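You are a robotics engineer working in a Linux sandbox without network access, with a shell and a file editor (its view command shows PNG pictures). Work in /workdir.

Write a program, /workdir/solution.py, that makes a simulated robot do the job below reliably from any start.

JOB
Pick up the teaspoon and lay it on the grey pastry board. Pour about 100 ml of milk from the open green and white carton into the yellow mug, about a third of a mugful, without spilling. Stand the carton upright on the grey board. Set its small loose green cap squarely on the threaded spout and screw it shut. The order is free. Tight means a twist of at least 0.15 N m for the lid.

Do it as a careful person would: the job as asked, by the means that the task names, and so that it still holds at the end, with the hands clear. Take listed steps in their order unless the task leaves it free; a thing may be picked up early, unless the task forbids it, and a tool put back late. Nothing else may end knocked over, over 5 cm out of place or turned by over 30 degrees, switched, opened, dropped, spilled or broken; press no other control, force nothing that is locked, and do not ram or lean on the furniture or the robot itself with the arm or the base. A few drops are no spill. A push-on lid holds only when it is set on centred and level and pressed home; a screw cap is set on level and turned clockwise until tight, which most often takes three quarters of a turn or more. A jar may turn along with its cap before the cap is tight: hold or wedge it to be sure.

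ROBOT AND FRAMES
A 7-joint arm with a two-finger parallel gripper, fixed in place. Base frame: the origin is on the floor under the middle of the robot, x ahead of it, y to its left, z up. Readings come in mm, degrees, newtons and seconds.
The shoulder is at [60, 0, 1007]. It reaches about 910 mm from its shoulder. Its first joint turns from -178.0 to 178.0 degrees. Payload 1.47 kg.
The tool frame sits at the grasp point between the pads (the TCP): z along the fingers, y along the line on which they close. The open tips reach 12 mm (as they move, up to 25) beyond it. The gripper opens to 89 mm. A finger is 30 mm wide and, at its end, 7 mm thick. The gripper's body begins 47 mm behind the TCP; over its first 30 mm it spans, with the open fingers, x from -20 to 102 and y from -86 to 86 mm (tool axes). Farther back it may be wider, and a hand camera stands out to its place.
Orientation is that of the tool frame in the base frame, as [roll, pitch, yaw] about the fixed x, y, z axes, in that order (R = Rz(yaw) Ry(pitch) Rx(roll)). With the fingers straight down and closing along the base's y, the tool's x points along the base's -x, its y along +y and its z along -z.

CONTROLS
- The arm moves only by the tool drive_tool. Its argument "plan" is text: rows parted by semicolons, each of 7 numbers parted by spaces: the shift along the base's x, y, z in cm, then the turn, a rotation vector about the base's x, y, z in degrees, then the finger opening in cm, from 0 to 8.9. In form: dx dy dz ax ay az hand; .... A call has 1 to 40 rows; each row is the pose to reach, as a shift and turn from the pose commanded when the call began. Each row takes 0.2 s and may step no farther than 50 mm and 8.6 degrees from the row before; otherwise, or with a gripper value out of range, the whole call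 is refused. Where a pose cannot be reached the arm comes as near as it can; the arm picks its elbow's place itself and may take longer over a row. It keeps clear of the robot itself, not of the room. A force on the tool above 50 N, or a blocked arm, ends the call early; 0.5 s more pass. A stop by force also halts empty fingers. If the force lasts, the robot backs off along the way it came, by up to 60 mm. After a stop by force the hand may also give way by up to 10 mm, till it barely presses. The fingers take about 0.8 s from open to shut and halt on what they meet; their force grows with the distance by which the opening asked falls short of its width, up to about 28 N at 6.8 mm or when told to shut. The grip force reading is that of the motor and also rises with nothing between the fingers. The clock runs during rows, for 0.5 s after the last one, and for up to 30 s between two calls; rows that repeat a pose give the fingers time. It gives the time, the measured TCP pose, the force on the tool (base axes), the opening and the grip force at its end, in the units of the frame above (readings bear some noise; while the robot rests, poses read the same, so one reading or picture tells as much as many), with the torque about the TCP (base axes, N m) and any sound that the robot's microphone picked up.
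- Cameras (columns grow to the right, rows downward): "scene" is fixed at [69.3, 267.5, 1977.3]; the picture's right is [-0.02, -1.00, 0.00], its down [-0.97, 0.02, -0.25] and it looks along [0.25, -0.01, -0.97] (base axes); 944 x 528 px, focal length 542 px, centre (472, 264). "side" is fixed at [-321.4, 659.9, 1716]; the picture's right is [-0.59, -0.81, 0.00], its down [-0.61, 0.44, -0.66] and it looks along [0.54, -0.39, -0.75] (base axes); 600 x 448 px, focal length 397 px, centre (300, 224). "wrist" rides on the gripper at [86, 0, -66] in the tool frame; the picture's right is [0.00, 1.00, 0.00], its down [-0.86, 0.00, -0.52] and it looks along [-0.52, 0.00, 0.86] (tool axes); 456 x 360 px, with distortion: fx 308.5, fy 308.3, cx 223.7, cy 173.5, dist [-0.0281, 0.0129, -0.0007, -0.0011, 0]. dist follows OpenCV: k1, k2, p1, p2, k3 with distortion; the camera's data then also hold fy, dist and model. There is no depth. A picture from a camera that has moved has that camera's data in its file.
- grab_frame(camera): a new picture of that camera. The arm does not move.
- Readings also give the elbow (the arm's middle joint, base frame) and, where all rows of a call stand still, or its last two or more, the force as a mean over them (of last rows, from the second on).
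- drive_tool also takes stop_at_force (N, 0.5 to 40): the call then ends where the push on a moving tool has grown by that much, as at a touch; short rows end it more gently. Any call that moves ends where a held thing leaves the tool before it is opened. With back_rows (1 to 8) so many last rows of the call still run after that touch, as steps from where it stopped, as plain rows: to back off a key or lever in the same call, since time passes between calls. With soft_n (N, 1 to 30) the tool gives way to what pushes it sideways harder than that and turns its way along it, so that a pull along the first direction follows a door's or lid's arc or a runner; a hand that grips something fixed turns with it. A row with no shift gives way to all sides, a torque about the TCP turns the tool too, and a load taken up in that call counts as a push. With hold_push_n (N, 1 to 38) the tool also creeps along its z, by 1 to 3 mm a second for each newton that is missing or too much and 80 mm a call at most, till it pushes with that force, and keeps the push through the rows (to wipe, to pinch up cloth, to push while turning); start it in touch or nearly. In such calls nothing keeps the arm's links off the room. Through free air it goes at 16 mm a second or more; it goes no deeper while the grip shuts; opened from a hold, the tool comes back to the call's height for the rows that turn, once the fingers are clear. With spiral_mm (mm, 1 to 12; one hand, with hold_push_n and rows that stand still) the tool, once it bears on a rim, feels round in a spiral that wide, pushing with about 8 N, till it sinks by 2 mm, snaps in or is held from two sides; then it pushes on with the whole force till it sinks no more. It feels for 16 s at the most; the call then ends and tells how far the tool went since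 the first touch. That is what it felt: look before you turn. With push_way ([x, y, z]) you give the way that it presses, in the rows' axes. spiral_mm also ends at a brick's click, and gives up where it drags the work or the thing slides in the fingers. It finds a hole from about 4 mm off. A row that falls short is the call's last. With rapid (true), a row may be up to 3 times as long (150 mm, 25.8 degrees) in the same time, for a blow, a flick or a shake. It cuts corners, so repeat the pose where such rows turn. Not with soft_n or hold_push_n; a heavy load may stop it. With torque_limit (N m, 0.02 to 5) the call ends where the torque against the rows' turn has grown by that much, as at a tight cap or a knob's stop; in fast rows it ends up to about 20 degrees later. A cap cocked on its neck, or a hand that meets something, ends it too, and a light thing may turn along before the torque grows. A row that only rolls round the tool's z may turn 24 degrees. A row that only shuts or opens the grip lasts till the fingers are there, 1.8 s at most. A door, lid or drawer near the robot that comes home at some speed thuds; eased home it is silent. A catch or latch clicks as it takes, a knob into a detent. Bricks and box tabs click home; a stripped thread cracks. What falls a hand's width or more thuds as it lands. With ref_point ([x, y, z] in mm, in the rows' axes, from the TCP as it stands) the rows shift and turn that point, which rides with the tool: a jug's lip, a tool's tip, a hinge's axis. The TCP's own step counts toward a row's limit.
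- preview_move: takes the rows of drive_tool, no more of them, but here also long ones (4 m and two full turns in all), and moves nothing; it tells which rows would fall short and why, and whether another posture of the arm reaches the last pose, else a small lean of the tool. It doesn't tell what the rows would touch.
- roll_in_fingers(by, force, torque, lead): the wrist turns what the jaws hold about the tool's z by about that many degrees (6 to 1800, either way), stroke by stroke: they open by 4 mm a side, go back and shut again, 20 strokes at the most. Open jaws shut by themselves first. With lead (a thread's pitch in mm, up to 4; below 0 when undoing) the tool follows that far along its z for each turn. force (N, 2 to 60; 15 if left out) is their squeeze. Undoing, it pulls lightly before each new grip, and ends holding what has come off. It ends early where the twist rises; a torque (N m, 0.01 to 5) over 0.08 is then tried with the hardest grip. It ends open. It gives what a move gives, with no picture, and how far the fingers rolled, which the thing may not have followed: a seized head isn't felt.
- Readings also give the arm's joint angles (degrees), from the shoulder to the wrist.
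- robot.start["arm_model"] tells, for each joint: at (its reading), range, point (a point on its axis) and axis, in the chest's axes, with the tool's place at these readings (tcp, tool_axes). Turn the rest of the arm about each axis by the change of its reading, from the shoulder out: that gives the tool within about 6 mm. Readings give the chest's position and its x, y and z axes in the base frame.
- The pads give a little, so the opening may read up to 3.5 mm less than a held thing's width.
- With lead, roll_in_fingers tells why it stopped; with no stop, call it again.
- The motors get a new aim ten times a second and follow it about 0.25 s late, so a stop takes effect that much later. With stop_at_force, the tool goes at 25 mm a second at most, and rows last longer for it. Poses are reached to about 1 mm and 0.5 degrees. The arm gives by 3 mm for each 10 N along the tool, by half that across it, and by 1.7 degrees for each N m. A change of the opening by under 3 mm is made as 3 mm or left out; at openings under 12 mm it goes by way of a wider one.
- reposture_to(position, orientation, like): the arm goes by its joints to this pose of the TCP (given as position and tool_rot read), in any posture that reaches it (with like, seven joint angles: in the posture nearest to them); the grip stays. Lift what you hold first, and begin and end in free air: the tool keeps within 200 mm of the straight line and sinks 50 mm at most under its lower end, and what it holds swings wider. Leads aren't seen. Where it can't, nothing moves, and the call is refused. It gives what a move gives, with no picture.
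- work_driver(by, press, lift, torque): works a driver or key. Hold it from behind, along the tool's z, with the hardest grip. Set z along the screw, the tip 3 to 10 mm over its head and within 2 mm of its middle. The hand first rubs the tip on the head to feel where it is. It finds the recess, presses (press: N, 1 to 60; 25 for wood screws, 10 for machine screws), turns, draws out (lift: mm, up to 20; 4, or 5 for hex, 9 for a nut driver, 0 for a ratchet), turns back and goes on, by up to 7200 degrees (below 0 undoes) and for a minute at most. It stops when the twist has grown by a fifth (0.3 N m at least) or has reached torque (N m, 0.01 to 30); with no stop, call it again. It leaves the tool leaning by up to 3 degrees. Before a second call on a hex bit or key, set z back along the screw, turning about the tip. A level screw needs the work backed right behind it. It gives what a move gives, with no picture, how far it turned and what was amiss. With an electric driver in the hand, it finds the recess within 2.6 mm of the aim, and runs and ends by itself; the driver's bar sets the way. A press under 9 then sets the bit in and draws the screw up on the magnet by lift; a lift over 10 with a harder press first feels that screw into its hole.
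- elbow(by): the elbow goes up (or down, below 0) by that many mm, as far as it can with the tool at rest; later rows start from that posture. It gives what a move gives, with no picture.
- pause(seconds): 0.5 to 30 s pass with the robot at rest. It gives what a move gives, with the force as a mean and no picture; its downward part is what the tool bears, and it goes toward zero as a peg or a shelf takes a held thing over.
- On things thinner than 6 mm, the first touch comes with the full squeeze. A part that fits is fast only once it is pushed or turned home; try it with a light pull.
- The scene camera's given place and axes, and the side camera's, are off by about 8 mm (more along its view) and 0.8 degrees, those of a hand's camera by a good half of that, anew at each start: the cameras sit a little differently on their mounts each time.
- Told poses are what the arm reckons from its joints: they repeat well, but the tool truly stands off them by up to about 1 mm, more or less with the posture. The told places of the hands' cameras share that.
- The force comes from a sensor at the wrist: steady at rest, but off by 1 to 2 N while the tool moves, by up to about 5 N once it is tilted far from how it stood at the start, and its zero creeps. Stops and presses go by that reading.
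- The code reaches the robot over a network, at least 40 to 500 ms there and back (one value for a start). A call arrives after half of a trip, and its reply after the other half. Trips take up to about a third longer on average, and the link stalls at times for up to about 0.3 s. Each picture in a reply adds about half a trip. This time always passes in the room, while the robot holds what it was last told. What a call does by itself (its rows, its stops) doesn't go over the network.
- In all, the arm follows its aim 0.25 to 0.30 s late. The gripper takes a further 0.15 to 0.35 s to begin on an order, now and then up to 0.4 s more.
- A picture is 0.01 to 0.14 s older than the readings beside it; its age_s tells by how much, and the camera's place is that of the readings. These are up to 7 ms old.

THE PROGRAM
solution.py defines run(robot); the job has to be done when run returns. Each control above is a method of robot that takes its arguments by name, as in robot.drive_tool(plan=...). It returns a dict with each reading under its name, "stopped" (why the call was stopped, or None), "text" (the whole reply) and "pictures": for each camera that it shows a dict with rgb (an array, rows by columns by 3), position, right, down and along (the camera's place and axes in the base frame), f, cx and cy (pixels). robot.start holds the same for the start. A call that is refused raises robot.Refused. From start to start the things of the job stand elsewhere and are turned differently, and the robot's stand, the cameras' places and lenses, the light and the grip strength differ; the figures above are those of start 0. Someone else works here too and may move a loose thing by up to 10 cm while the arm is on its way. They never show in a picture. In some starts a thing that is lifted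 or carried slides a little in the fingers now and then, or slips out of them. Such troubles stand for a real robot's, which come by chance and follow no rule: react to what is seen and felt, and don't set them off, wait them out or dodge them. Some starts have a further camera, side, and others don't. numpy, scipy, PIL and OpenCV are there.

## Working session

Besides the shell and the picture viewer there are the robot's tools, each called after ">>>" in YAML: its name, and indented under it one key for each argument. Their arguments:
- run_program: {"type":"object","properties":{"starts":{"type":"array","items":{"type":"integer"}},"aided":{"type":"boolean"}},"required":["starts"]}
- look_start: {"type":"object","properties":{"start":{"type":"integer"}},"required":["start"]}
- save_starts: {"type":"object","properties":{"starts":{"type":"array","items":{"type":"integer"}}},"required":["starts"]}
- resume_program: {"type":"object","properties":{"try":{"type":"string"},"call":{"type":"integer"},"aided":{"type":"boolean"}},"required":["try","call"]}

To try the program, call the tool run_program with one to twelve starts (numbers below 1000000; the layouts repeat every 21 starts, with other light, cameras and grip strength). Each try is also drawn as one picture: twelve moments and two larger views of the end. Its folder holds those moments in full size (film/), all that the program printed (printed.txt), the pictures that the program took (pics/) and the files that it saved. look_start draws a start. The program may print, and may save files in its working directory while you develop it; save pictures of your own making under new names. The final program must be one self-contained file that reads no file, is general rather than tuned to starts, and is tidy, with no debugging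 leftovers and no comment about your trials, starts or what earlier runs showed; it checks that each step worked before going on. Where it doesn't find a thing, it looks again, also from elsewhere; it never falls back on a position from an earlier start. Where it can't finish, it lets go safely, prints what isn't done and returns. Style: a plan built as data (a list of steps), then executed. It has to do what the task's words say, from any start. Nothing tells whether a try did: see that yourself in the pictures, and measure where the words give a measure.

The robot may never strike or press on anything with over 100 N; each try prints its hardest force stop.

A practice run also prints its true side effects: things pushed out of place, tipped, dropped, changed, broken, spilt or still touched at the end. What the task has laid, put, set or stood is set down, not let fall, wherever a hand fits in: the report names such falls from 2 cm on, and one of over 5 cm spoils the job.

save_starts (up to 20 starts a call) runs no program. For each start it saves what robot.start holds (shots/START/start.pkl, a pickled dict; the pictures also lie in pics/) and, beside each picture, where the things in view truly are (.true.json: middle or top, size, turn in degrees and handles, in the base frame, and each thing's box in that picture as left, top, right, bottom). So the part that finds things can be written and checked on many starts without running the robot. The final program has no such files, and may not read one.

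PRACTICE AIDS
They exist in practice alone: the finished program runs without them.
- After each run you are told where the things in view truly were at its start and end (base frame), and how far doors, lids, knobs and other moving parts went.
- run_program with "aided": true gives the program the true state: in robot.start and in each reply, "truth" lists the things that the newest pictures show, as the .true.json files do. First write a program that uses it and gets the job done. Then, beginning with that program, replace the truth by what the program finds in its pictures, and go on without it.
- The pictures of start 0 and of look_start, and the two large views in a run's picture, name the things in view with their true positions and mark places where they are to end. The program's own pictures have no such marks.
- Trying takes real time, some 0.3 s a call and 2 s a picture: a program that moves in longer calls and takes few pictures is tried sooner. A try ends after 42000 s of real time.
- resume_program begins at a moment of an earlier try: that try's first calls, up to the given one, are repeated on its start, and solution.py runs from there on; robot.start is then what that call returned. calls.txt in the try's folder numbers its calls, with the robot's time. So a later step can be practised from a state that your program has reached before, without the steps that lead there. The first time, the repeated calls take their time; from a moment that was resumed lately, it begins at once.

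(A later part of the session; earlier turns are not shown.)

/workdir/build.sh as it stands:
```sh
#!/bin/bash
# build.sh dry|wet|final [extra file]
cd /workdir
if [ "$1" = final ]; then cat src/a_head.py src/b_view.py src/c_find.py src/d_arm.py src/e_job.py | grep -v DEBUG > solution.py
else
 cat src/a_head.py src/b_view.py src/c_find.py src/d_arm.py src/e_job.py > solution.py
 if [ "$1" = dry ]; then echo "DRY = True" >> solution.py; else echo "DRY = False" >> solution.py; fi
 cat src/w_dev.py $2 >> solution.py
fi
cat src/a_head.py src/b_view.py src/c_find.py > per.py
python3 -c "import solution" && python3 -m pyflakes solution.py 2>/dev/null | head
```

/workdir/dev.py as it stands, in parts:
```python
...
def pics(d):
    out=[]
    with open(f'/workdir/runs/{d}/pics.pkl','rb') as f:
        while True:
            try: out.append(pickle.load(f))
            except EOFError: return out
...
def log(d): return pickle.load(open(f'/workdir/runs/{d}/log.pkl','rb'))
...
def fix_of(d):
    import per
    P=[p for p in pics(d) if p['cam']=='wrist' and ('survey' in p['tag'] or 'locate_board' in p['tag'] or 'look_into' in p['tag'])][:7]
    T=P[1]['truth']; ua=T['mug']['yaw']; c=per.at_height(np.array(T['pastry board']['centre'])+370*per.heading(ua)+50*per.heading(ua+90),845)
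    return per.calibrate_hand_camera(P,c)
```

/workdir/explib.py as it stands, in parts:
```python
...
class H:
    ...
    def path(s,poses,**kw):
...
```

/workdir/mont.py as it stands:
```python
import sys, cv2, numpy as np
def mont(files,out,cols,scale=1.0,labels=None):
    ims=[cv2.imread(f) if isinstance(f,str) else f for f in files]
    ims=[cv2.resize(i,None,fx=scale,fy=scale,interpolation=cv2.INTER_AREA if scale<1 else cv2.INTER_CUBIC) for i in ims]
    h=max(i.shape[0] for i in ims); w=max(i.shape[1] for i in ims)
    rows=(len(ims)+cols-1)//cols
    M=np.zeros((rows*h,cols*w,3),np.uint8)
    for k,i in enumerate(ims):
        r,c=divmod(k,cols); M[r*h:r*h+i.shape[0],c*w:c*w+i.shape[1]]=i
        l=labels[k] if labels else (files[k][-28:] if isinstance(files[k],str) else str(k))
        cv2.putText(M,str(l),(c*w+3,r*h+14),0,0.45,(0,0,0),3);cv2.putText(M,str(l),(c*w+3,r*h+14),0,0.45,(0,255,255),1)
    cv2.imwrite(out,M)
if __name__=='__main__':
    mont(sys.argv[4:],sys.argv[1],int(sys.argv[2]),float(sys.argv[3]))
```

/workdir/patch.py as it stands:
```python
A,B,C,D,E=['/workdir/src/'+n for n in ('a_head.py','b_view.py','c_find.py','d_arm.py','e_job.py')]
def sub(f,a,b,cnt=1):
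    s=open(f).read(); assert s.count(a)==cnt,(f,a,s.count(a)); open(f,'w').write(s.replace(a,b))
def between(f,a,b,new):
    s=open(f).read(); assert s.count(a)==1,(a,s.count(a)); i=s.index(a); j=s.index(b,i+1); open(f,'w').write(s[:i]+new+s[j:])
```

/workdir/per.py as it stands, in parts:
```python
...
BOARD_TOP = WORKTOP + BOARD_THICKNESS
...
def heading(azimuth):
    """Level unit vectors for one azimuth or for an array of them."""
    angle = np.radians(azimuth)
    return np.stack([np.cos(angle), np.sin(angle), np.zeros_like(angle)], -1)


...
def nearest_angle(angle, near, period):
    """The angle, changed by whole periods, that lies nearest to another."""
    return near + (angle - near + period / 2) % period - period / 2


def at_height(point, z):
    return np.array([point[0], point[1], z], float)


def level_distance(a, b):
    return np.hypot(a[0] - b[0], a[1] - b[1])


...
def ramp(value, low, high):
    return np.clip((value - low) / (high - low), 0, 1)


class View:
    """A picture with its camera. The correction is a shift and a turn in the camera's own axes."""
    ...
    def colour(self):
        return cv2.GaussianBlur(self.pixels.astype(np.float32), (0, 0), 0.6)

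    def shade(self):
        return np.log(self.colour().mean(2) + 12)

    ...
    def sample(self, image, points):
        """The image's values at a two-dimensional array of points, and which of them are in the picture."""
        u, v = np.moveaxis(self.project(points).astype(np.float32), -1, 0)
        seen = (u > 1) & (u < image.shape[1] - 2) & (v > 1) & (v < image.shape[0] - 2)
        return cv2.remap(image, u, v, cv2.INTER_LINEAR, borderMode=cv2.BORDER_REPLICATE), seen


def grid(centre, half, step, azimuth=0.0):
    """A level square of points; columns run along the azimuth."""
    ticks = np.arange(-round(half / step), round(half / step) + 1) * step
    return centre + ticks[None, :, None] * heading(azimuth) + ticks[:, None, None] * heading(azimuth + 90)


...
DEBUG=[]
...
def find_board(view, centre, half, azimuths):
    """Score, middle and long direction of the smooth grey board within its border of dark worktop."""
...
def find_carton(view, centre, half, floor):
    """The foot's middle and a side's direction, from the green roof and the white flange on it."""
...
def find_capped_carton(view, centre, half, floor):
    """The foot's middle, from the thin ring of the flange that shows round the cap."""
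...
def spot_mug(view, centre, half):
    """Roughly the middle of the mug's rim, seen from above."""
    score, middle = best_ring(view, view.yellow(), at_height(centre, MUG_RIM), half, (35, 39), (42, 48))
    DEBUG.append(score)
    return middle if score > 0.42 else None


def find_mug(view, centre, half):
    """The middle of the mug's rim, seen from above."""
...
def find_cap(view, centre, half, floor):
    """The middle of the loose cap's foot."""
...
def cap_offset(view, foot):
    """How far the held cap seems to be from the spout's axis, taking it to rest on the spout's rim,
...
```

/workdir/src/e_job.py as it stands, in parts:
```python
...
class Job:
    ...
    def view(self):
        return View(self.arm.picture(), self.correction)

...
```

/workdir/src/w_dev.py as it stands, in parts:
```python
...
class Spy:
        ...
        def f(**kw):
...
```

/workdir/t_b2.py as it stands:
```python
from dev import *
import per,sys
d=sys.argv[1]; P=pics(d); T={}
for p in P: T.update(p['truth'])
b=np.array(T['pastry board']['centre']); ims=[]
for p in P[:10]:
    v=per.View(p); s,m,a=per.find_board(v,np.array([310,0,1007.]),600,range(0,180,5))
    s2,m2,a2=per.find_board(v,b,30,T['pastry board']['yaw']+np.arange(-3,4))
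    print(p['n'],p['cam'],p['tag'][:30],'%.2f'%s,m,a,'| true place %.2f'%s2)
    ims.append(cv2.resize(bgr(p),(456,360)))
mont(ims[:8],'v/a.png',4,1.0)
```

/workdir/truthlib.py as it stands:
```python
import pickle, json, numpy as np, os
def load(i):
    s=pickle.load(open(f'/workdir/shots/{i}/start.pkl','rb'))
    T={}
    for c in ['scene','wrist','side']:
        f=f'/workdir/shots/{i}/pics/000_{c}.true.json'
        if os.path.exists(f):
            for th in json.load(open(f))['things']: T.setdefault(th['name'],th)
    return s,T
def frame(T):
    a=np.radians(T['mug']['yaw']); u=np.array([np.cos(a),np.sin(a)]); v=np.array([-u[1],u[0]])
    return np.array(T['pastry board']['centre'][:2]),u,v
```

```bash
cd /workdir; cat > t_col.py <<'E'
from dev import *
import per,os
from truthlib import load
S=sorted(int(x) for x in os.listdir('shots'))
rows={}
for i in S:
    s,T=load(i); b=np.array(T['pastry board']['centre']); a=T['mug']['yaw']
    pl=lambda u,w,z: per.at_height(b+u*per.heading(a)+w*per.heading(a+90),z)
    for c in ('scene','wrist','side'):
        if c not in s['pictures']: continue
        v=per.View(s['pictures'][c]); col=cv2.GaussianBlur(v.colour(),(0,0),2)
        for name,pts in (('board',per.grid(pl(60,0,852),70,10,a)),('box',per.grid(pl(180,230,1005),50,10,a)),('granite',per.grid(pl(470,290,845),40,5,a))):
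            val,seen=v.sample(col,pts)
            if seen.mean()>0.5:
                m=np.median(val[seen],0)+10; rows.setdefault((c,name),[]).append((i,np.log(m[0]/m[2]),np.log(m[1]/np.sqrt(m[0]*m[2])),m.mean()-10))
np.set_printoptions(precision=2)
for k,r in sorted(rows.items()):
    r=np.array(r); print(k,len(r),'r/b',np.percentile(r[:,1],[0,5,50,95,100]),'g',np.percentile(r[:,2],[0,5,50,95,100]),'lum',np.percentile(r[:,3],[0,5,50,95,100]).round())
r=np.array(rows['wrist','board'])
for j in (1,2,3): o=r[np.argsort(r[:,j])]; print(j,[(int(x[0]),round(float(x[j]),2)) for x in list(o[:5])+list(o[-5:])])
print(r[r[:,0]==55])
E
python3 t_col.py
```

```text
('scene', 'board') 120 r/b [-0.07  0.02  0.13  0.19  0.27] g [-0.04 -0.04 -0.02  0.    0.02] lum [ 81.  90. 104. 124. 133.]
('scene', 'box') 117 r/b [-0.47 -0.42 -0.31 -0.22  0.15] g [-0.03  0.22  0.24  0.27  0.27] lum [ 95. 103. 121. 143. 161.]
('scene', 'granite') 92 r/b [0.05 0.21 0.36 0.5  0.58] g [-0.04 -0.03 -0.    0.08  0.27] lum [24. 27. 36. 46. 75.]
('side', 'board') 120 r/b [-0.02  0.03  0.13  0.23  0.25] g [-0.05 -0.03 -0.01  0.01  0.1 ] lum [ 59.  73. 102. 123. 141.]
('side', 'box') 120 r/b [-0.41 -0.39 -0.3  -0.18  0.1 ] g [0.07 0.2  0.23 0.26 0.28] lum [ 75.  91. 121. 141. 151.]
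('side', 'granite') 113 r/b [-0.4  -0.33  0.26  0.46  0.64] g [-0.04 -0.03  0.02  0.24  0.26] lum [ 20.  23.  40. 141. 170.]
('wrist', 'board') 74 r/b [-0.03  0.02  0.12  0.23  0.31] g [-0.05 -0.03 -0.02  0.01  0.02] lum [ 85.  97. 117. 138. 152.]
('wrist', 'box') 63 r/b [-0.38 -0.35 -0.24  0.16  0.32] g [-0.04 -0.03  0.21  0.24  0.24] lum [ 24.  28. 131. 161. 170.]
('wrist', 'granite') 116 r/b [-0.32 -0.08  0.3   0.48  0.68] g [-0.06 -0.03  0.    0.14  0.59] lum [ 19.  26.  48. 199. 254.]
1 [(101, -0.03), (31, 0.01), (90, 0.02), (33, 0.02), (3, 0.02), (62, 0.22), (135, 0.24), (97, 0.25), (123, 0.25), (55, 0.31)]
2 [(115, -0.05), (108, -0.04), (55, -0.04), (101, -0.03), (3, -0.03), (137, 0.01), (82, 0.01), (39, 0.01), (15, 0.01), (123, 0.02)]
3 [(66, 84.72), (80, 93.88), (133, 95.53), (3, 96.33), (129, 96.85), (8, 136.01), (10, 140.86), (75, 144.71), (136, 150.34), (94, 151.92)]
[[ 55.     0.31  -0.04 105.97]]
```

```bash
cd /workdir; python3 - <<'E'
from patch import *
between(C,"    colour, shade = view.colour(), view.shade()\n    tint","    points = grid(at_height(centre, BOARD_TOP)",'''    shade = view.shade()
    r, g, b = cv2.split(np.log(cv2.GaussianBlur(view.colour(), (0, 0), 2) + 10))
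    grain = cv2.GaussianBlur(np.abs(shade - cv2.GaussianBlur(shade, (0, 0), 3)), (0, 0), 2.5)
    broad = cv2.GaussianBlur(shade, (0, 0), 2.5)
    neutral = (1 - ramp(np.abs(g - (r + b) / 2), 0.09, 0.15)) * (1 - ramp(np.abs(r - b), 0.45, 0.65))
    smooth = neutral * (1 - ramp(grain, 0.03, 0.06)) * ramp(broad, 3.9, 4.2) * (1 - ramp(broad, 5.3, 5.45))
    speckled = neutral * ramp(grain, 0.04, 0.07) * (1 - ramp(broad, 4.6, 4.9))
''')
E
./build.sh dry; cat > t_b3.py <<'E'
from dev import *
import per,os
from truthlib import load
from multiprocessing import Pool
def one(i):
    s,T=load(i); out=[]; b=np.array(T['pastry board']['centre'])
    for c in ('scene','side'):
        if c not in s['pictures']: continue
        sc,p,a=per.find_board(per.View(s['pictures'][c]),np.array([310,0,1007.]),600,range(0,180,5))
        out.append((c,i,sc,per.level_distance(p,b),abs(per.nearest_angle(a-T['mug']['yaw'],0,180))))
    return out
def two(d):
    d=os.path.basename(d); P=pics(d); T={}
    for p in P[:9]: T.update(p['truth'])
    b=np.array(T['pastry board']['centre']); out=[]
    for p in P:
        if p['tag']=='locate_board':
            sc,m,a=per.find_board(per.View(p),b,100,T['mug']['yaw']+np.arange(-10,11))
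            out.append(('wrist',int(d.split('start')[1]),sc,per.level_distance(m,b),abs(per.nearest_angle(a-T['mug']['yaw'],0,180))))
    return out[:1]
if __name__=='__main__':
    with Pool(2) as pool: R=sum(pool.map(one,sorted(int(x) for x in os.listdir('shots'))),[])+sum(pool.map(two,[d for d in glob.glob('runs/02[034567]_start*') if os.path.isdir(d)]),[])
    np.set_printoptions(precision=2)
    for c in ('scene','side','wrist'):
        r=np.array([x[1:] for x in R if x[0]==c]); ok=(r[:,2]<80)&(r[:,3]<10)
        print(c,len(r),'ok',ok.sum(),'score',np.percentile(r[ok,1],[0,5,50,100]),'err',np.percentile(r[ok,2],[50,95,100]),'ang',r[ok,3].max(),'lowest',r[np.argsort(r[:,1])[:4],:2].tolist(),'bad',r[~ok].round(2).tolist()[:8])
E
time python3 t_b3.py; python3 t_b2.py 027_start55
```

```text
scene 120 ok 119 score [1.   1.13 1.45 1.71] err [15.52 31.1  47.71] ang 5.0 lowest [[38.0, 0.8449435234069824], [39.0, 1.0025691986083984], [125.0, 1.0533342361450195], [121.0, 1.068965196609497]] bad [[38.0, 0.84, 84.15, 5.0]]
side 120 ok 114 score [0.9  1.07 1.47 1.68] err [13.45 29.8  46.39] ang 5.0 lowest [[78.0, 0.728736162185669], [30.0, 0.8488808274269104], [1.0, 0.8834344148635864], [6.0, 0.8993422985076904]] bad [[1.0, 0.88, 89.14, 0.0], [18.0, 1.05, 52.5, 10.0], [30.0, 0.85, 125.3, 15.0], [64.0, 0.94, 103.86, 0.0], [78.0, 0.73, 910.53, 75.0], [106.0, 0.99, 82.07, 0.0]]
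wrist 62 ok 62 score [1.37 1.44 1.51 1.61] err [ 7.07 14.96 18.03] ang 3.0 lowest [[55.0, 1.372359037399292], [60.0, 1.4068862199783325], [40.0, 1.435470700263977], [57.0, 1.4426243305206299]] bad []
0 scene start 1.32 [230. 450. 852.] 130 | true place 1.33
0 wrist start 1.11 [220. 440. 852.] 135 | true place 1.12
0 side start 1.15 [255. 420. 852.] 135 | true place 1.15
3 wrist locate_board 1.37 [230. 445. 852.] 135 | true place 1.37
5 wrist locate_board 1.39 [235. 440. 852.] 135 | true place 1.40
7 wrist view<overviews<locate_board 0.55 [ 335. -105.  852.] 0 | true place 0.25
9 wrist view<overviews<locate_board 1.41 [230. 440. 852.] 135 | true place 1.41
11 wrist locate_board 0.94 [240. 430. 852.] 130 | true place 0.93
13 wrist view<overviews<locate_board 1.19 [240. 445. 852.] 130 | true place 1.20
15 wrist locate_board 1.37 [230. 445. 852.] 135 | true place 1.37
real	1m47.714s
user	3m25.941s
sys	0m3.025s
```

```bash
cd /workdir; cat > t_stress.py <<'E'
from dev import *
import per,os,sys,collections
from multiprocessing import Pool
CASTS={'plain':(1,1,1),'warm':(1.1,1,0.88),'cool':(0.9,1,1.12),'dark':(.72,.72,.72),'bright':(1.3,1.3,1.3),'magenta':(1.03,.96,1.03),'greenish':(.97,1.04,.97)}
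def cases(d):
    P=pics(d); fix=fix_of(d); out=[]; seen=collections.Counter()
    if fix is None: return out
    for p in P:
        T=p['truth']; t=p['tag']
        if p['cam']!='wrist' or 'mug' not in T or 'milk carton' not in T: continue
        mug=per.at_height(np.array(T['mug']['centre'])-19.5*per.heading(T['mug']['yaw']),929)
        c=np.array(T['milk carton']['centre']); foot=per.at_height(c,852 if c[2]>965 else 845)
        cap=per.at_height(T['lid']['centre'],845) if 'lid' in T else None
        k=None
        if t.startswith('view<hover_over'): k,f,w='carton',lambda v:(per.find_carton(v,foot,130,foot[2]) or [None])[0],foot
        elif t.startswith('look<look_into_mug'): k,f,w='mug'+('S' if 'lay_spoon' in t else 'M' if 'measure' in t else ''),lambda v:per.find_mug(v,mug,130),mug
        elif t=='view<lay_spoon': k,f,w='spot',lambda v:per.spot_mug(v,mug,40),mug
        elif 'pick_up_cap' in t and cap is not None: k,f,w='cap'+t[:7],lambda v:per.find_cap(v,cap,60,845),cap
        elif 'spout_foot' in t: k,f,w='spout',lambda v:(per.find_carton(v,foot,130,852) or [None])[0],foot
        elif 'sight_capped' in t: k,f,w='capped',lambda v:per.find_capped_carton(v,foot,130,852),foot
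        elif 'seat_cap' in t: k,f,w='seat',lambda v:per.cap_offset(v,foot)[0],None
        if not k or seen[k]>=2: continue
        seen[k]+=1
        for name,g in CASTS.items():
            q=dict(p); q['rgb']=np.clip(p['rgb']*np.array(g),0,255).astype(np.uint8); del per.DEBUG[:]
            r=f(per.View(q,fix))
            if w is None and r is not None: w=r
            out.append((d,p['n'],k,name,None if r is None else per.level_distance(r,w)))
    return out
if __name__=='__main__':
    R=[os.path.basename(d) for pat in sys.argv[1:] for d in sorted(glob.glob('runs/%s_start*'%pat)) if os.path.isdir(d) and d!='runs/027_start55']
    with Pool(2) as pool: res=sum(pool.map(cases,R),[])
    pickle.dump(res,open('v/stress.pkl','wb'))
    for k in sorted({r[2] for r in res}):
        s=''
        for n in CASTS:
            e=[r[4] for r in res if r[2]==k and r[3]==n]; ok=[x for x in e if x is not None]
            s+=' %s %d/%.1f'%(n,len(e)-len(ok),max(ok))
        print('%-11s n%d'%(k,len(e)),s)
E
time python3 t_stress.py 025 026 027
```

```text
caplook<pi  n30  plain 0/1.7 warm 0/1.8 cool 0/2.2 dark 0/1.7 bright 0/1.7 magenta 0/1.6 greenish 0/1.7
capped      n60  plain 0/2.4 warm 0/2.5 cool 0/2.5 dark 0/2.4 bright 0/2.4 magenta 0/2.4 greenish 0/2.3
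capview<ce  n60  plain 0/3.9 warm 0/3.9 cool 0/3.6 dark 0/3.9 bright 0/3.9 magenta 0/3.9 greenish 0/2.8
capview<pi  n30  plain 0/4.2 warm 1/4.4 cool 1/3.9 dark 0/4.2 bright 0/4.2 magenta 2/4.4 greenish 0/3.8
carton      n62  plain 0/18.3 warm 0/18.3 cool 0/18.4 dark 0/18.3 bright 0/18.3 magenta 0/18.3 greenish 0/18.3
mug         n32  plain 0/3.2 warm 0/3.2 cool 0/3.2 dark 0/3.2 bright 0/3.2 magenta 0/3.2 greenish 0/3.2
mugM        n60  plain 0/3.3 warm 0/3.3 cool 0/3.4 dark 0/3.3 bright 0/3.3 magenta 0/3.3 greenish 0/3.3
mugS        n37  plain 0/3.2 warm 0/3.2 cool 0/3.3 dark 0/3.3 bright 0/3.2 magenta 0/3.2 greenish 0/3.2
seat        n60  plain 0/0.0 warm 0/0.4 cool 0/0.4 dark 0/0.7 bright 0/0.3 magenta 0/0.4 greenish 0/1.2
spot        n32  plain 0/3.4 warm 0/3.4 cool 0/3.4 dark 10/3.4 bright 0/3.4 magenta 0/3.4 greenish 0/3.4
spout       n60  plain 0/3.9 warm 0/3.9 cool 0/4.0 dark 0/3.9 bright 0/3.9 magenta 0/3.9 greenish 0/3.9
real	1m24.782s
user	2m40.409s
sys	0m3.007s
```

>>> run_program:
  starts: [55,101,66,94,136,115,123,97,135,80,133,75]
  aided: true

```text
start 55: the program ran to its end; ended at 325 s after 159 calls; force stops 0; side effects: none; picture: runs/032_start55/film.png
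truly, at the start (base frame, mm): teaspoon middle [597.0, 174.0, 935.0], turned -45.0 degrees; pastry board middle [240.0, 446.0, 848.0], turned -45.0 degrees; milk carton middle [434.0, 197.0, 961.0], turned 115.0 degrees; mug middle [611.0, 160.0, 887.0], turned -45.0 degrees; bread box lid middle [509.0, 530.0, 983.0], turned to -0.0 degrees (shut 0.0, open 92.0)
truly, at the end (base frame, mm): teaspoon middle [192.0, 509.0, 859.0], turned -50.0 degrees; pastry board middle [240.0, 446.0, 848.0], turned -45.0 degrees; milk carton middle [328.0, 323.0, 968.0], turned 46.0 degrees; mug middle [611.0, 160.0, 887.0], turned -45.0 degrees; lid middle [328.0, 323.0, 1083.0], turned -102.0 degrees; bread box lid middle [509.0, 530.0, 983.0], turned to -0.0 degrees (shut 0.0, open 92.0)
truly, parts that move: bread box lid turns from 0 (shut) to 92 (open) degrees: -0 at the start, -0 to -0 on the way, -0 at the end; wine cart drawer slides from 0 (shut) to 328 (open) mm: 0 at the start, 0 to 0 on the way, 0 at the end
  stop 38 move<travel<lay_spoon stopped in row 9: the held thing left the tool; the commanded pose is now the measured one
  heard 38 move<travel<lay_spoon thud
lay the spoon on the board: the hand did not get where it was sent (stopped in row 9: the held thing left the tool; the commanded pose is now the measured one)
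milk in the mug: about 100 ml
[159 325s] check the result ok carton [-1.2 -1.2] mug [-0.5 -1. ] spoon [-3.3  2.2] turned 276
all done

start 101: the program ran to its end; ended at 310 s after 143 calls; force stops 0; side effects: none; picture: runs/032_start101/film.png
truly, at the start (base frame, mm): teaspoon middle [597.0, 174.0, 935.0], turned -45.0 degrees; pastry board middle [240.0, 446.0, 848.0], turned -45.0 degrees; milk carton middle [418.0, 185.0, 961.0], turned -68.0 degrees; mug middle [611.0, 160.0, 887.0], turned -45.0 degrees
truly, at the end (base frame, mm): teaspoon middle [193.0, 503.0, 859.0], turned -46.0 degrees; pastry board middle [240.0, 446.0, 848.0], turned -45.0 degrees; milk carton middle [329.0, 326.0, 968.0], turned -118.0 degrees; mug middle [611.0, 160.0, 887.0], turned -45.0 degrees; lid middle [329.0, 326.0, 1083.0], turned -91.0 degrees; bread box lid middle [509.0, 530.0, 983.0], turned to -0.0 degrees (shut 0.0, open 92.0)
truly, parts that move: bread box lid turns from 0 (shut) to 92 (open) degrees: -0 at the start, -0 to -0 on the way, -0 at the end; wine cart drawer slides from 0 (shut) to 328 (open) mm: 0 at the start, 0 to 0 on the way, 0 at the end
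milk in the mug: about 100 ml
[143 310s] check the result ok carton [ 0.3 -0.7] mug [1.1 0.4] spoon [-0.9  3.4] turned 266
all done

start 66: the program ran to its end; ended at 297 s after 148 calls; force stops 0; side effects: none; picture: runs/032_start66/film.png
truly, at the start (base frame, mm): teaspoon middle [138.0, -562.0, 935.0], turned -135.0 degrees; pastry board middle [410.0, -205.0, 848.0], turned -135.0 degrees; milk carton middle [136.0, -419.0, 961.0], turned 149.0 degrees; mug middle [125.0, -575.0, 887.0], turned -135.0 degrees
truly, at the end (base frame, mm): teaspoon middle [462.0, -158.0, 859.0], turned -136.0 degrees; pastry board middle [410.0, -205.0, 848.0], turned -135.0 degrees; milk carton middle [286.0, -295.0, 968.0], turned 138.0 degrees; mug middle [125.0, -575.0, 887.0], turned -135.0 degrees; lid middle [286.0, -295.0, 1083.0], turned 154.0 degrees; bread box lid middle [495.0, -473.0, 983.0], turned to -0.0 degrees (shut 0.0, open 92.0)
truly, parts that move: bread box lid turns from 0 (shut) to 92 (open) degrees: -0 at the start, -0 to -0 on the way, -0 at the end; wine cart drawer slides from 0 (shut) to 328 (open) mm: 0 at the start, 0 to 0 on the way, 0 at the end
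milk in the mug: about 100 ml
[148 297s] check the result ok carton [ 1.1 -0.7] mug [-0.7 -2.2] spoon [4.6 3.6] turned 278
all done

start 94: the program ran to its end; ended at 296 s after 151 calls; force stops 0; side effects: none; picture: runs/032_start94/film.png
truly, at the start (base frame, mm): teaspoon middle [597.0, 174.0, 935.0], turned -45.0 degrees; pastry board middle [240.0, 446.0, 848.0], turned -45.0 degrees; milk carton middle [628.0, 304.0, 961.0], turned 42.0 degrees; mug middle [611.0, 160.0, 887.0], turned -45.0 degrees
truly, at the end (base frame, mm): teaspoon middle [193.0, 497.0, 859.0], turned -45.0 degrees; pastry board middle [240.0, 446.0, 848.0], turned -45.0 degrees; milk carton middle [339.0, 325.0, 968.0], turned 59.0 degrees; mug middle [611.0, 160.0, 887.0], turned -45.0 degrees; lid middle [339.0, 325.0, 1083.0], turned -94.0 degrees; bread box lid middle [509.0, 530.0, 983.0], turned to -0.0 degrees (shut 0.0, open 92.0)
truly, parts that move: bread box lid turns from 0 (shut) to 92 (open) degrees: -0 at the start, -0 to -0 on the way, -0 at the end; wine cart drawer slides from 0 (shut) to 328 (open) mm: 0 at the start, 0 to 0 on the way, 0 at the end
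milk in the mug: about 100 ml
[151 296s] check the result ok carton [-0.6 -1.4] mug [-0.2 -0.1] spoon [-3.1  3. ] turned 268
all done

start 136: the program ran to its end; ended at 312 s after 146 calls; force stops 0; side effects: none; picture: runs/032_start136/film.png
truly, at the start (base frame, mm): teaspoon middle [597.0, 174.0, 935.0], turned -45.0 degrees; pastry board middle [240.0, 446.0, 848.0], turned -45.0 degrees; milk carton middle [628.0, 304.0, 961.0], turned 42.0 degrees; mug middle [611.0, 160.0, 887.0], turned -45.0 degrees
truly, at the end (base frame, mm): teaspoon middle [196.0, 498.0, 859.0], turned -46.0 degrees; pastry board middle [240.0, 446.0, 848.0], turned -45.0 degrees; milk carton middle [335.0, 327.0, 968.0], turned 58.0 degrees; mug middle [611.0, 160.0, 887.0], turned -45.0 degrees; lid middle [335.0, 327.0, 1083.0], turned -94.0 degrees; bread box lid middle [509.0, 530.0, 983.0], turned to -0.0 degrees (shut 0.0, open 92.0)
truly, parts that move: bread box lid turns from 0 (shut) to 92 (open) degrees: -0 at the start, -0 to -0 on the way, -0 at the end; wine cart drawer slides from 0 (shut) to 328 (open) mm: 0 at the start, 0 to 0 on the way, 0 at the end
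milk in the mug: about 100 ml
[146 312s] check the result ok carton [0.3 1. ] mug [0.7 0.4] spoon [-1.9  3.7] turned 270
all done

start 115: the program ran to its end; ended at 297 s after 147 calls; force stops 0; side effects: none; picture: runs/032_start115/film.png
truly, at the start (base frame, mm): teaspoon middle [597.0, 174.0, 935.0], turned -45.0 degrees; pastry board middle [240.0, 446.0, 848.0], turned -45.0 degrees; milk carton middle [628.0, 304.0, 961.0], turned 42.0 degrees; mug middle [611.0, 160.0, 887.0], turned -45.0 degrees; oil bottle middle [326.0, 685.0, 989.0], turned -53.0 degrees
truly, at the end (base frame, mm): teaspoon middle [192.0, 502.0, 859.0], turned -46.0 degrees; pastry board middle [240.0, 446.0, 848.0], turned -45.0 degrees; milk carton middle [329.0, 328.0, 968.0], turned 62.0 degrees; mug middle [611.0, 160.0, 887.0], turned -45.0 degrees; lid middle [329.0, 328.0, 1083.0], turned -90.0 degrees; bread box lid middle [509.0, 530.0, 983.0], turned to -0.0 degrees (shut 0.0, open 92.0)
truly, parts that move: bread box lid turns from 0 (shut) to 92 (open) degrees: -0 at the start, -0 to -0 on the way, -0 at the end; wine cart drawer slides from 0 (shut) to 328 (open) mm: 0 at the start, 0 to 0 on the way, 0 at the end
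milk in the mug: about 100 ml
[147 297s] check the result ok carton [-1.  -0.2] mug [0.3 0.5] spoon [-2.5  4.7] turned 266
all done

start 123: the program ran to its end; ended at 318 s after 154 calls; force stops 0; side effects: none; picture: runs/032_start123/film.png
truly, at the start (base frame, mm): teaspoon middle [633.0, 138.0, 935.0], turned -45.0 degrees; pastry board middle [276.0, 410.0, 848.0], turned -45.0 degrees; milk carton middle [436.0, 127.0, 961.0], turned 58.0 degrees; mug middle [646.0, 125.0, 887.0], turned -45.0 degrees; lid middle [509.0, 57.0, 850.0], turned -45.0 degrees
truly, at the end (base frame, mm): teaspoon middle [223.0, 469.0, 859.0], turned -45.0 degrees; pastry board middle [276.0, 410.0, 848.0], turned -45.0 degrees; milk carton middle [358.0, 294.0, 968.0], turned 63.0 degrees; mug middle [646.0, 125.0, 887.0], turned -45.0 degrees; lid middle [358.0, 294.0, 1083.0], turned -89.0 degrees; bread box lid middle [544.0, 495.0, 983.0], turned to -0.0 degrees (shut 0.0, open 92.0)
truly, parts that move: bread box lid turns from 0 (shut) to 92 (open) degrees: -0 at the start, -0 to -0 on the way, -0 at the end; wine cart drawer slides from 0 (shut) to 328 (open) mm: 0 at the start, 0 to 0 on the way, 0 at the end
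  stop 35 lift_small<lay_spoon stopped in row 6: the held thing left the tool; the commanded pose is now the measured one
lay the spoon on the board: the spoon is not in the fingers
milk in the mug: about 100 ml
[154 318s] check the result ok carton [ 0.1 -0.4] mug [ 0.7 -0.3] spoon [-2.9  3.6] turned 261
all done

start 97: the program ran to its end; ended at 308 s after 144 calls; force stops 0; side effects: none; picture: runs/032_start97/film.png
truly, at the start (base frame, mm): teaspoon middle [597.0, 174.0, 935.0], turned -45.0 degrees; pastry board middle [240.0, 445.0, 848.0], turned -45.0 degrees; milk carton middle [434.0, 197.0, 961.0], turned 115.0 degrees; mug middle [611.0, 160.0, 887.0], turned -45.0 degrees
truly, at the end (base frame, mm): teaspoon middle [200.0, 501.0, 859.0], turned -49.0 degrees; pastry board middle [240.0, 446.0, 848.0], turned -45.0 degrees; milk carton middle [336.0, 317.0, 968.0], turned 13.0 degrees; mug middle [611.0, 160.0, 887.0], turned -45.0 degrees; lid middle [336.0, 317.0, 1083.0], turned -138.0 degrees; bread box lid middle [509.0, 530.0, 983.0], turned to -0.0 degrees (shut 0.0, open 92.0)
truly, parts that move: bread box lid turns from 0 (shut) to 92 (open) degrees: -0 at the start, -0 to -0 on the way, -0 at the end; wine cart drawer slides from 0 (shut) to 328 (open) mm: 0 at the start, 0 to 0 on the way, 0 at the end
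milk in the mug: about 100 ml
[144 308s] check the result ok carton [1.9 0.5] mug [ 1.7 -0.7] spoon [-0.8  4.7] turned 313
all done

start 135: the program ran to its end; ended at 339 s after 143 calls; force stops 0; side effects: none; picture: runs/032_start135/film.png
truly, at the start (base frame, mm): teaspoon middle [597.0, 174.0, 935.0], turned -45.0 degrees; pastry board middle [240.0, 446.0, 848.0], turned -45.0 degrees; milk carton middle [453.0, 207.0, 961.0], turned -19.0 degrees; mug middle [611.0, 160.0, 887.0], turned -45.0 degrees
truly, at the end (base frame, mm): teaspoon middle [200.0, 504.0, 859.0], turned -48.0 degrees; pastry board middle [240.0, 446.0, 848.0], turned -45.0 degrees; milk carton middle [333.0, 325.0, 968.0], turned -136.0 degrees; mug middle [611.0, 160.0, 887.0], turned -45.0 degrees; lid middle [333.0, 325.0, 1083.0], turned -104.0 degrees; bread box lid middle [509.0, 530.0, 983.0], turned to -0.0 degrees (shut 0.0, open 92.0)
truly, parts that move: bread box lid turns from 0 (shut) to 92 (open) degrees: -0 at the start, -0 to -0 on the way, -0 at the end; wine cart drawer slides from 0 (shut) to 328 (open) mm: 0 at the start, 0 to 0 on the way, 0 at the end
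milk in the mug: about 100 ml
[143 339s] check the result ok carton [0.6 2.4] mug [2.5 1.9] spoon [-3.3  7.1] turned 280
all done

start 80: the program ran to its end; ended at 289 s after 146 calls; force stops 0; side effects: none; picture: runs/032_start80/film.png
truly, at the start (base frame, mm): teaspoon middle [597.0, 174.0, 935.0], turned -45.0 degrees; pastry board middle [240.0, 446.0, 848.0], turned -45.0 degrees; milk carton middle [418.0, 185.0, 961.0], turned -68.0 degrees; mug middle [611.0, 160.0, 887.0], turned -45.0 degrees; lid middle [474.0, 92.0, 850.0], turned -45.0 degrees
truly, at the end (base frame, mm): teaspoon middle [193.0, 498.0, 859.0], turned -46.0 degrees; pastry board middle [240.0, 446.0, 848.0], turned -45.0 degrees; milk carton middle [333.0, 321.0, 968.0], turned -136.0 degrees; mug middle [611.0, 160.0, 887.0], turned -45.0 degrees; lid middle [333.0, 321.0, 1083.0], turned -106.0 degrees; bread box lid middle [509.0, 530.0, 983.0], turned to -0.0 degrees (shut 0.0, open 92.0)
truly, parts that move: bread box lid turns from 0 (shut) to 92 (open) degrees: -0 at the start, -0 to -0 on the way, -0 at the end; wine cart drawer slides from 0 (shut) to 328 (open) mm: 0 at the start, 0 to 0 on the way, 0 at the end
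milk in the mug: about 100 ml
[146 289s] check the result ok carton [-0.1  1.2] mug [-0.   0.1] spoon [-1.6  2.8] turned 286
all done

start 133: the program ran to its end; ended at 707 s after 361 calls; force stops 0; side effects: none; picture: runs/032_start133/film.png
truly, at the start (base frame, mm): teaspoon middle [597.0, 174.0, 935.0], turned -45.0 degrees; pastry board middle [240.0, 446.0, 848.0], turned -45.0 degrees; milk carton middle [439.0, 172.0, 961.0], turned -120.0 degrees; mug middle [611.0, 160.0, 887.0], turned -45.0 degrees
truly, at the end (base frame, mm): teaspoon middle [199.0, 501.0, 859.0], turned -51.0 degrees; pastry board middle [240.0, 446.0, 848.0], turned -45.0 degrees; milk carton middle [330.0, 322.0, 968.0], turned -116.0 degrees; mug middle [611.0, 160.0, 887.0], turned -45.0 degrees; lid middle [474.0, 92.0, 850.0], turned -45.0 degrees
truly, parts that move: bread box lid turns from 0 (shut) to 92 (open) degrees: -0 at the start, -0 to -0 on the way, -0 at the end; wine cart drawer slides from 0 (shut) to 328 (open) mm: 0 at the start, 0 to 0 on the way, 0 at the end
  stop 38 move<travel<lay_spoon stopped in row 11: the held thing left the tool; the commanded pose is now the measured one
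lay the spoon on the board: the spoon has not been laid on the board
  stop 53 move<lay_spoon stopped in row 7: the force on the tool changed by as much as was asked; the commanded pose now lies on the ro
pour the milk: the carton did not come up
pour the milk: the carton has slid too far in the fingers
pour the milk: the mug cannot be made out from above
  !! moved milk carton [22. -1.  0.] call 156 move<lift_carton<run<pour_milk
  stop 160 move<lift_carton<run<pour_milk stopped in row 5: the held thing left the tool; the commanded pose is now the measured one
pour the milk: the hand did not get where it was sent (stopped in row 5: the held thing left the tool; the commanded pose is now the measured one)
  !! moved milk carton [ 8. -1.  1.] call 202 move<lift_carton<run<pour_milk
  stop 206 move<lift_carton<run<pour_milk stopped in row 4: the held thing left the tool; the commanded pose is now the measured one
pour the milk: the hand did not get where it was sent (stopped in row 4: the held thing left the tool; the commanded pose is now the measured one)
milk in the mug: about 100 ml
screw the cap on: the cap is no longer where it was
screw the cap on: the cap is no longer where it was
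screw the cap on: the cap is no longer where it was
screw the cap on: the cap is no longer where it was
screw the cap on: the cap is no longer where it was
screw the cap on: the cap is no longer where it was
screw the cap on: the cap is no longer where it was
screw the cap on: the cap is no longer where it was
[360 704s] screw the cap on FAILED carton [-0.4 10.3] mug [6.5 6.8] spoon [-2.2  3.7] 
not done: screw the cap on; check the result

start 75: the program ran to its end; ended at 349 s after 183 calls; force stops 0; side effects: none; picture: runs/032_start75/film.png
truly, at the start (base frame, mm): teaspoon middle [597.0, 174.0, 935.0], turned -45.0 degrees; pastry board middle [240.0, 446.0, 848.0], turned -45.0 degrees; milk carton middle [624.0, 292.0, 961.0], turned -166.0 degrees; mug middle [611.0, 160.0, 887.0], turned -45.0 degrees; bread box lid middle [509.0, 530.0, 983.0], turned to -0.0 degrees (shut 0.0, open 92.0); oil bottle middle [326.0, 685.0, 989.0], turned -53.0 degrees
truly, at the end (base frame, mm): teaspoon middle [197.0, 499.0, 859.0], turned -47.0 degrees; pastry board middle [240.0, 446.0, 848.0], turned -45.0 degrees; milk carton middle [336.0, 321.0, 968.0], turned -118.0 degrees; mug middle [611.0, 160.0, 887.0], turned -45.0 degrees; lid middle [336.0, 321.0, 1083.0], turned -92.0 degrees; bread box lid middle [509.0, 530.0, 983.0], turned to -0.0 degrees (shut 0.0, open 92.0)
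truly, parts that move: bread box lid turns from 0 (shut) to 92 (open) degrees: -0 at the start, -0 to -0 on the way, -0 at the end; wine cart drawer slides from 0 (shut) to 328 (open) mm: 0 at the start, 0 to 0 on the way, 0 at the end
  REFUSED 40 reposture_to unfold<travel<lay_spoon it found no way there; nothing moved
pour the milk: the carton has slid too far in the fingers
milk in the mug: about 100 ml
[182 348s] check the result ok carton [-0.5 -0.9] mug [ 0.9 -1.3] spoon [-1.3  3.6] turned 265
all done
```

```bash
cd /workdir && ls && cat build.sh && wc -l src/*.py && ls -d runs/* 2>/dev/null | tail -20
```

```text
build.sh
cal0.py
dev.py
dump.py
e1.py
e2.py
e3.py
e4.py
e5.py
e6.py
e7.py
e8.py
explib.py
fix1.npy
fixes.pkl
flowdata.py
kin.py
lg.py
mk.sh
mont.py
p.py
patch.py
per.py
pics
runs
shots
show.py
solution.py
src
start0
t_b2.py
t_b3.py
t_board.py
t_cal.py
t_col.py
t_f.py
t_f2.py
t_f3.py
t_f4.py
t_f5.py
t_f6.py
t_f7.py
t_f8.py
t_find.py
t_l2.py
t_l3.py
t_l4.py
t_level.py
t_m.py
t_m2.py
t_misc.py
t_off.py
t_off2.py
t_pr.py
t_sl.py
t_slip.py
t_sp2.py
t_sp3.py
t_sp4.py
t_spoon.py
t_stress.py
truthlib.py
v
x_cap.py
#!/bin/bash
# build.sh dry|wet|final [extra file]
cd /workdir
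if [ "$1" = final ]; then cat src/a_head.py src/b_view.py src/c_find.py src/d_arm.py src/e_job.py | grep -v DEBUG > solution.py
else
 cat src/a_head.py src/b_view.py src/c_find.py src/d_arm.py src/e_job.py > solution.py
 if [ "$1" = dry ]; then echo "DRY = True" >> solution.py; else echo "DRY = False" >> solution.py; fi
 cat src/w_dev.py $2 >> solution.py
fi
cat src/a_head.py src/b_view.py src/c_find.py > per.py
python3 -c "import solution" && python3 -m pyflakes solution.py 2>/dev/null | head
   98 src/a_head.py
  193 src/b_view.py
  242 src/c_find.py
  143 src/d_arm.py
  774 src/e_job.py
   73 src/w_dev.py
 1523 total
runs/027_start50
runs/027_start51
runs/027_start53
runs/027_start55
runs/027_start57
runs/027_start58
runs/027_start59
runs/027_start60
runs/032_start101
runs/032_start115
runs/032_start123
runs/032_start133
runs/032_start135
runs/032_start136
runs/032_start55
runs/032_start66
runs/032_start75
runs/032_start80
runs/032_start94
runs/032_start97
```

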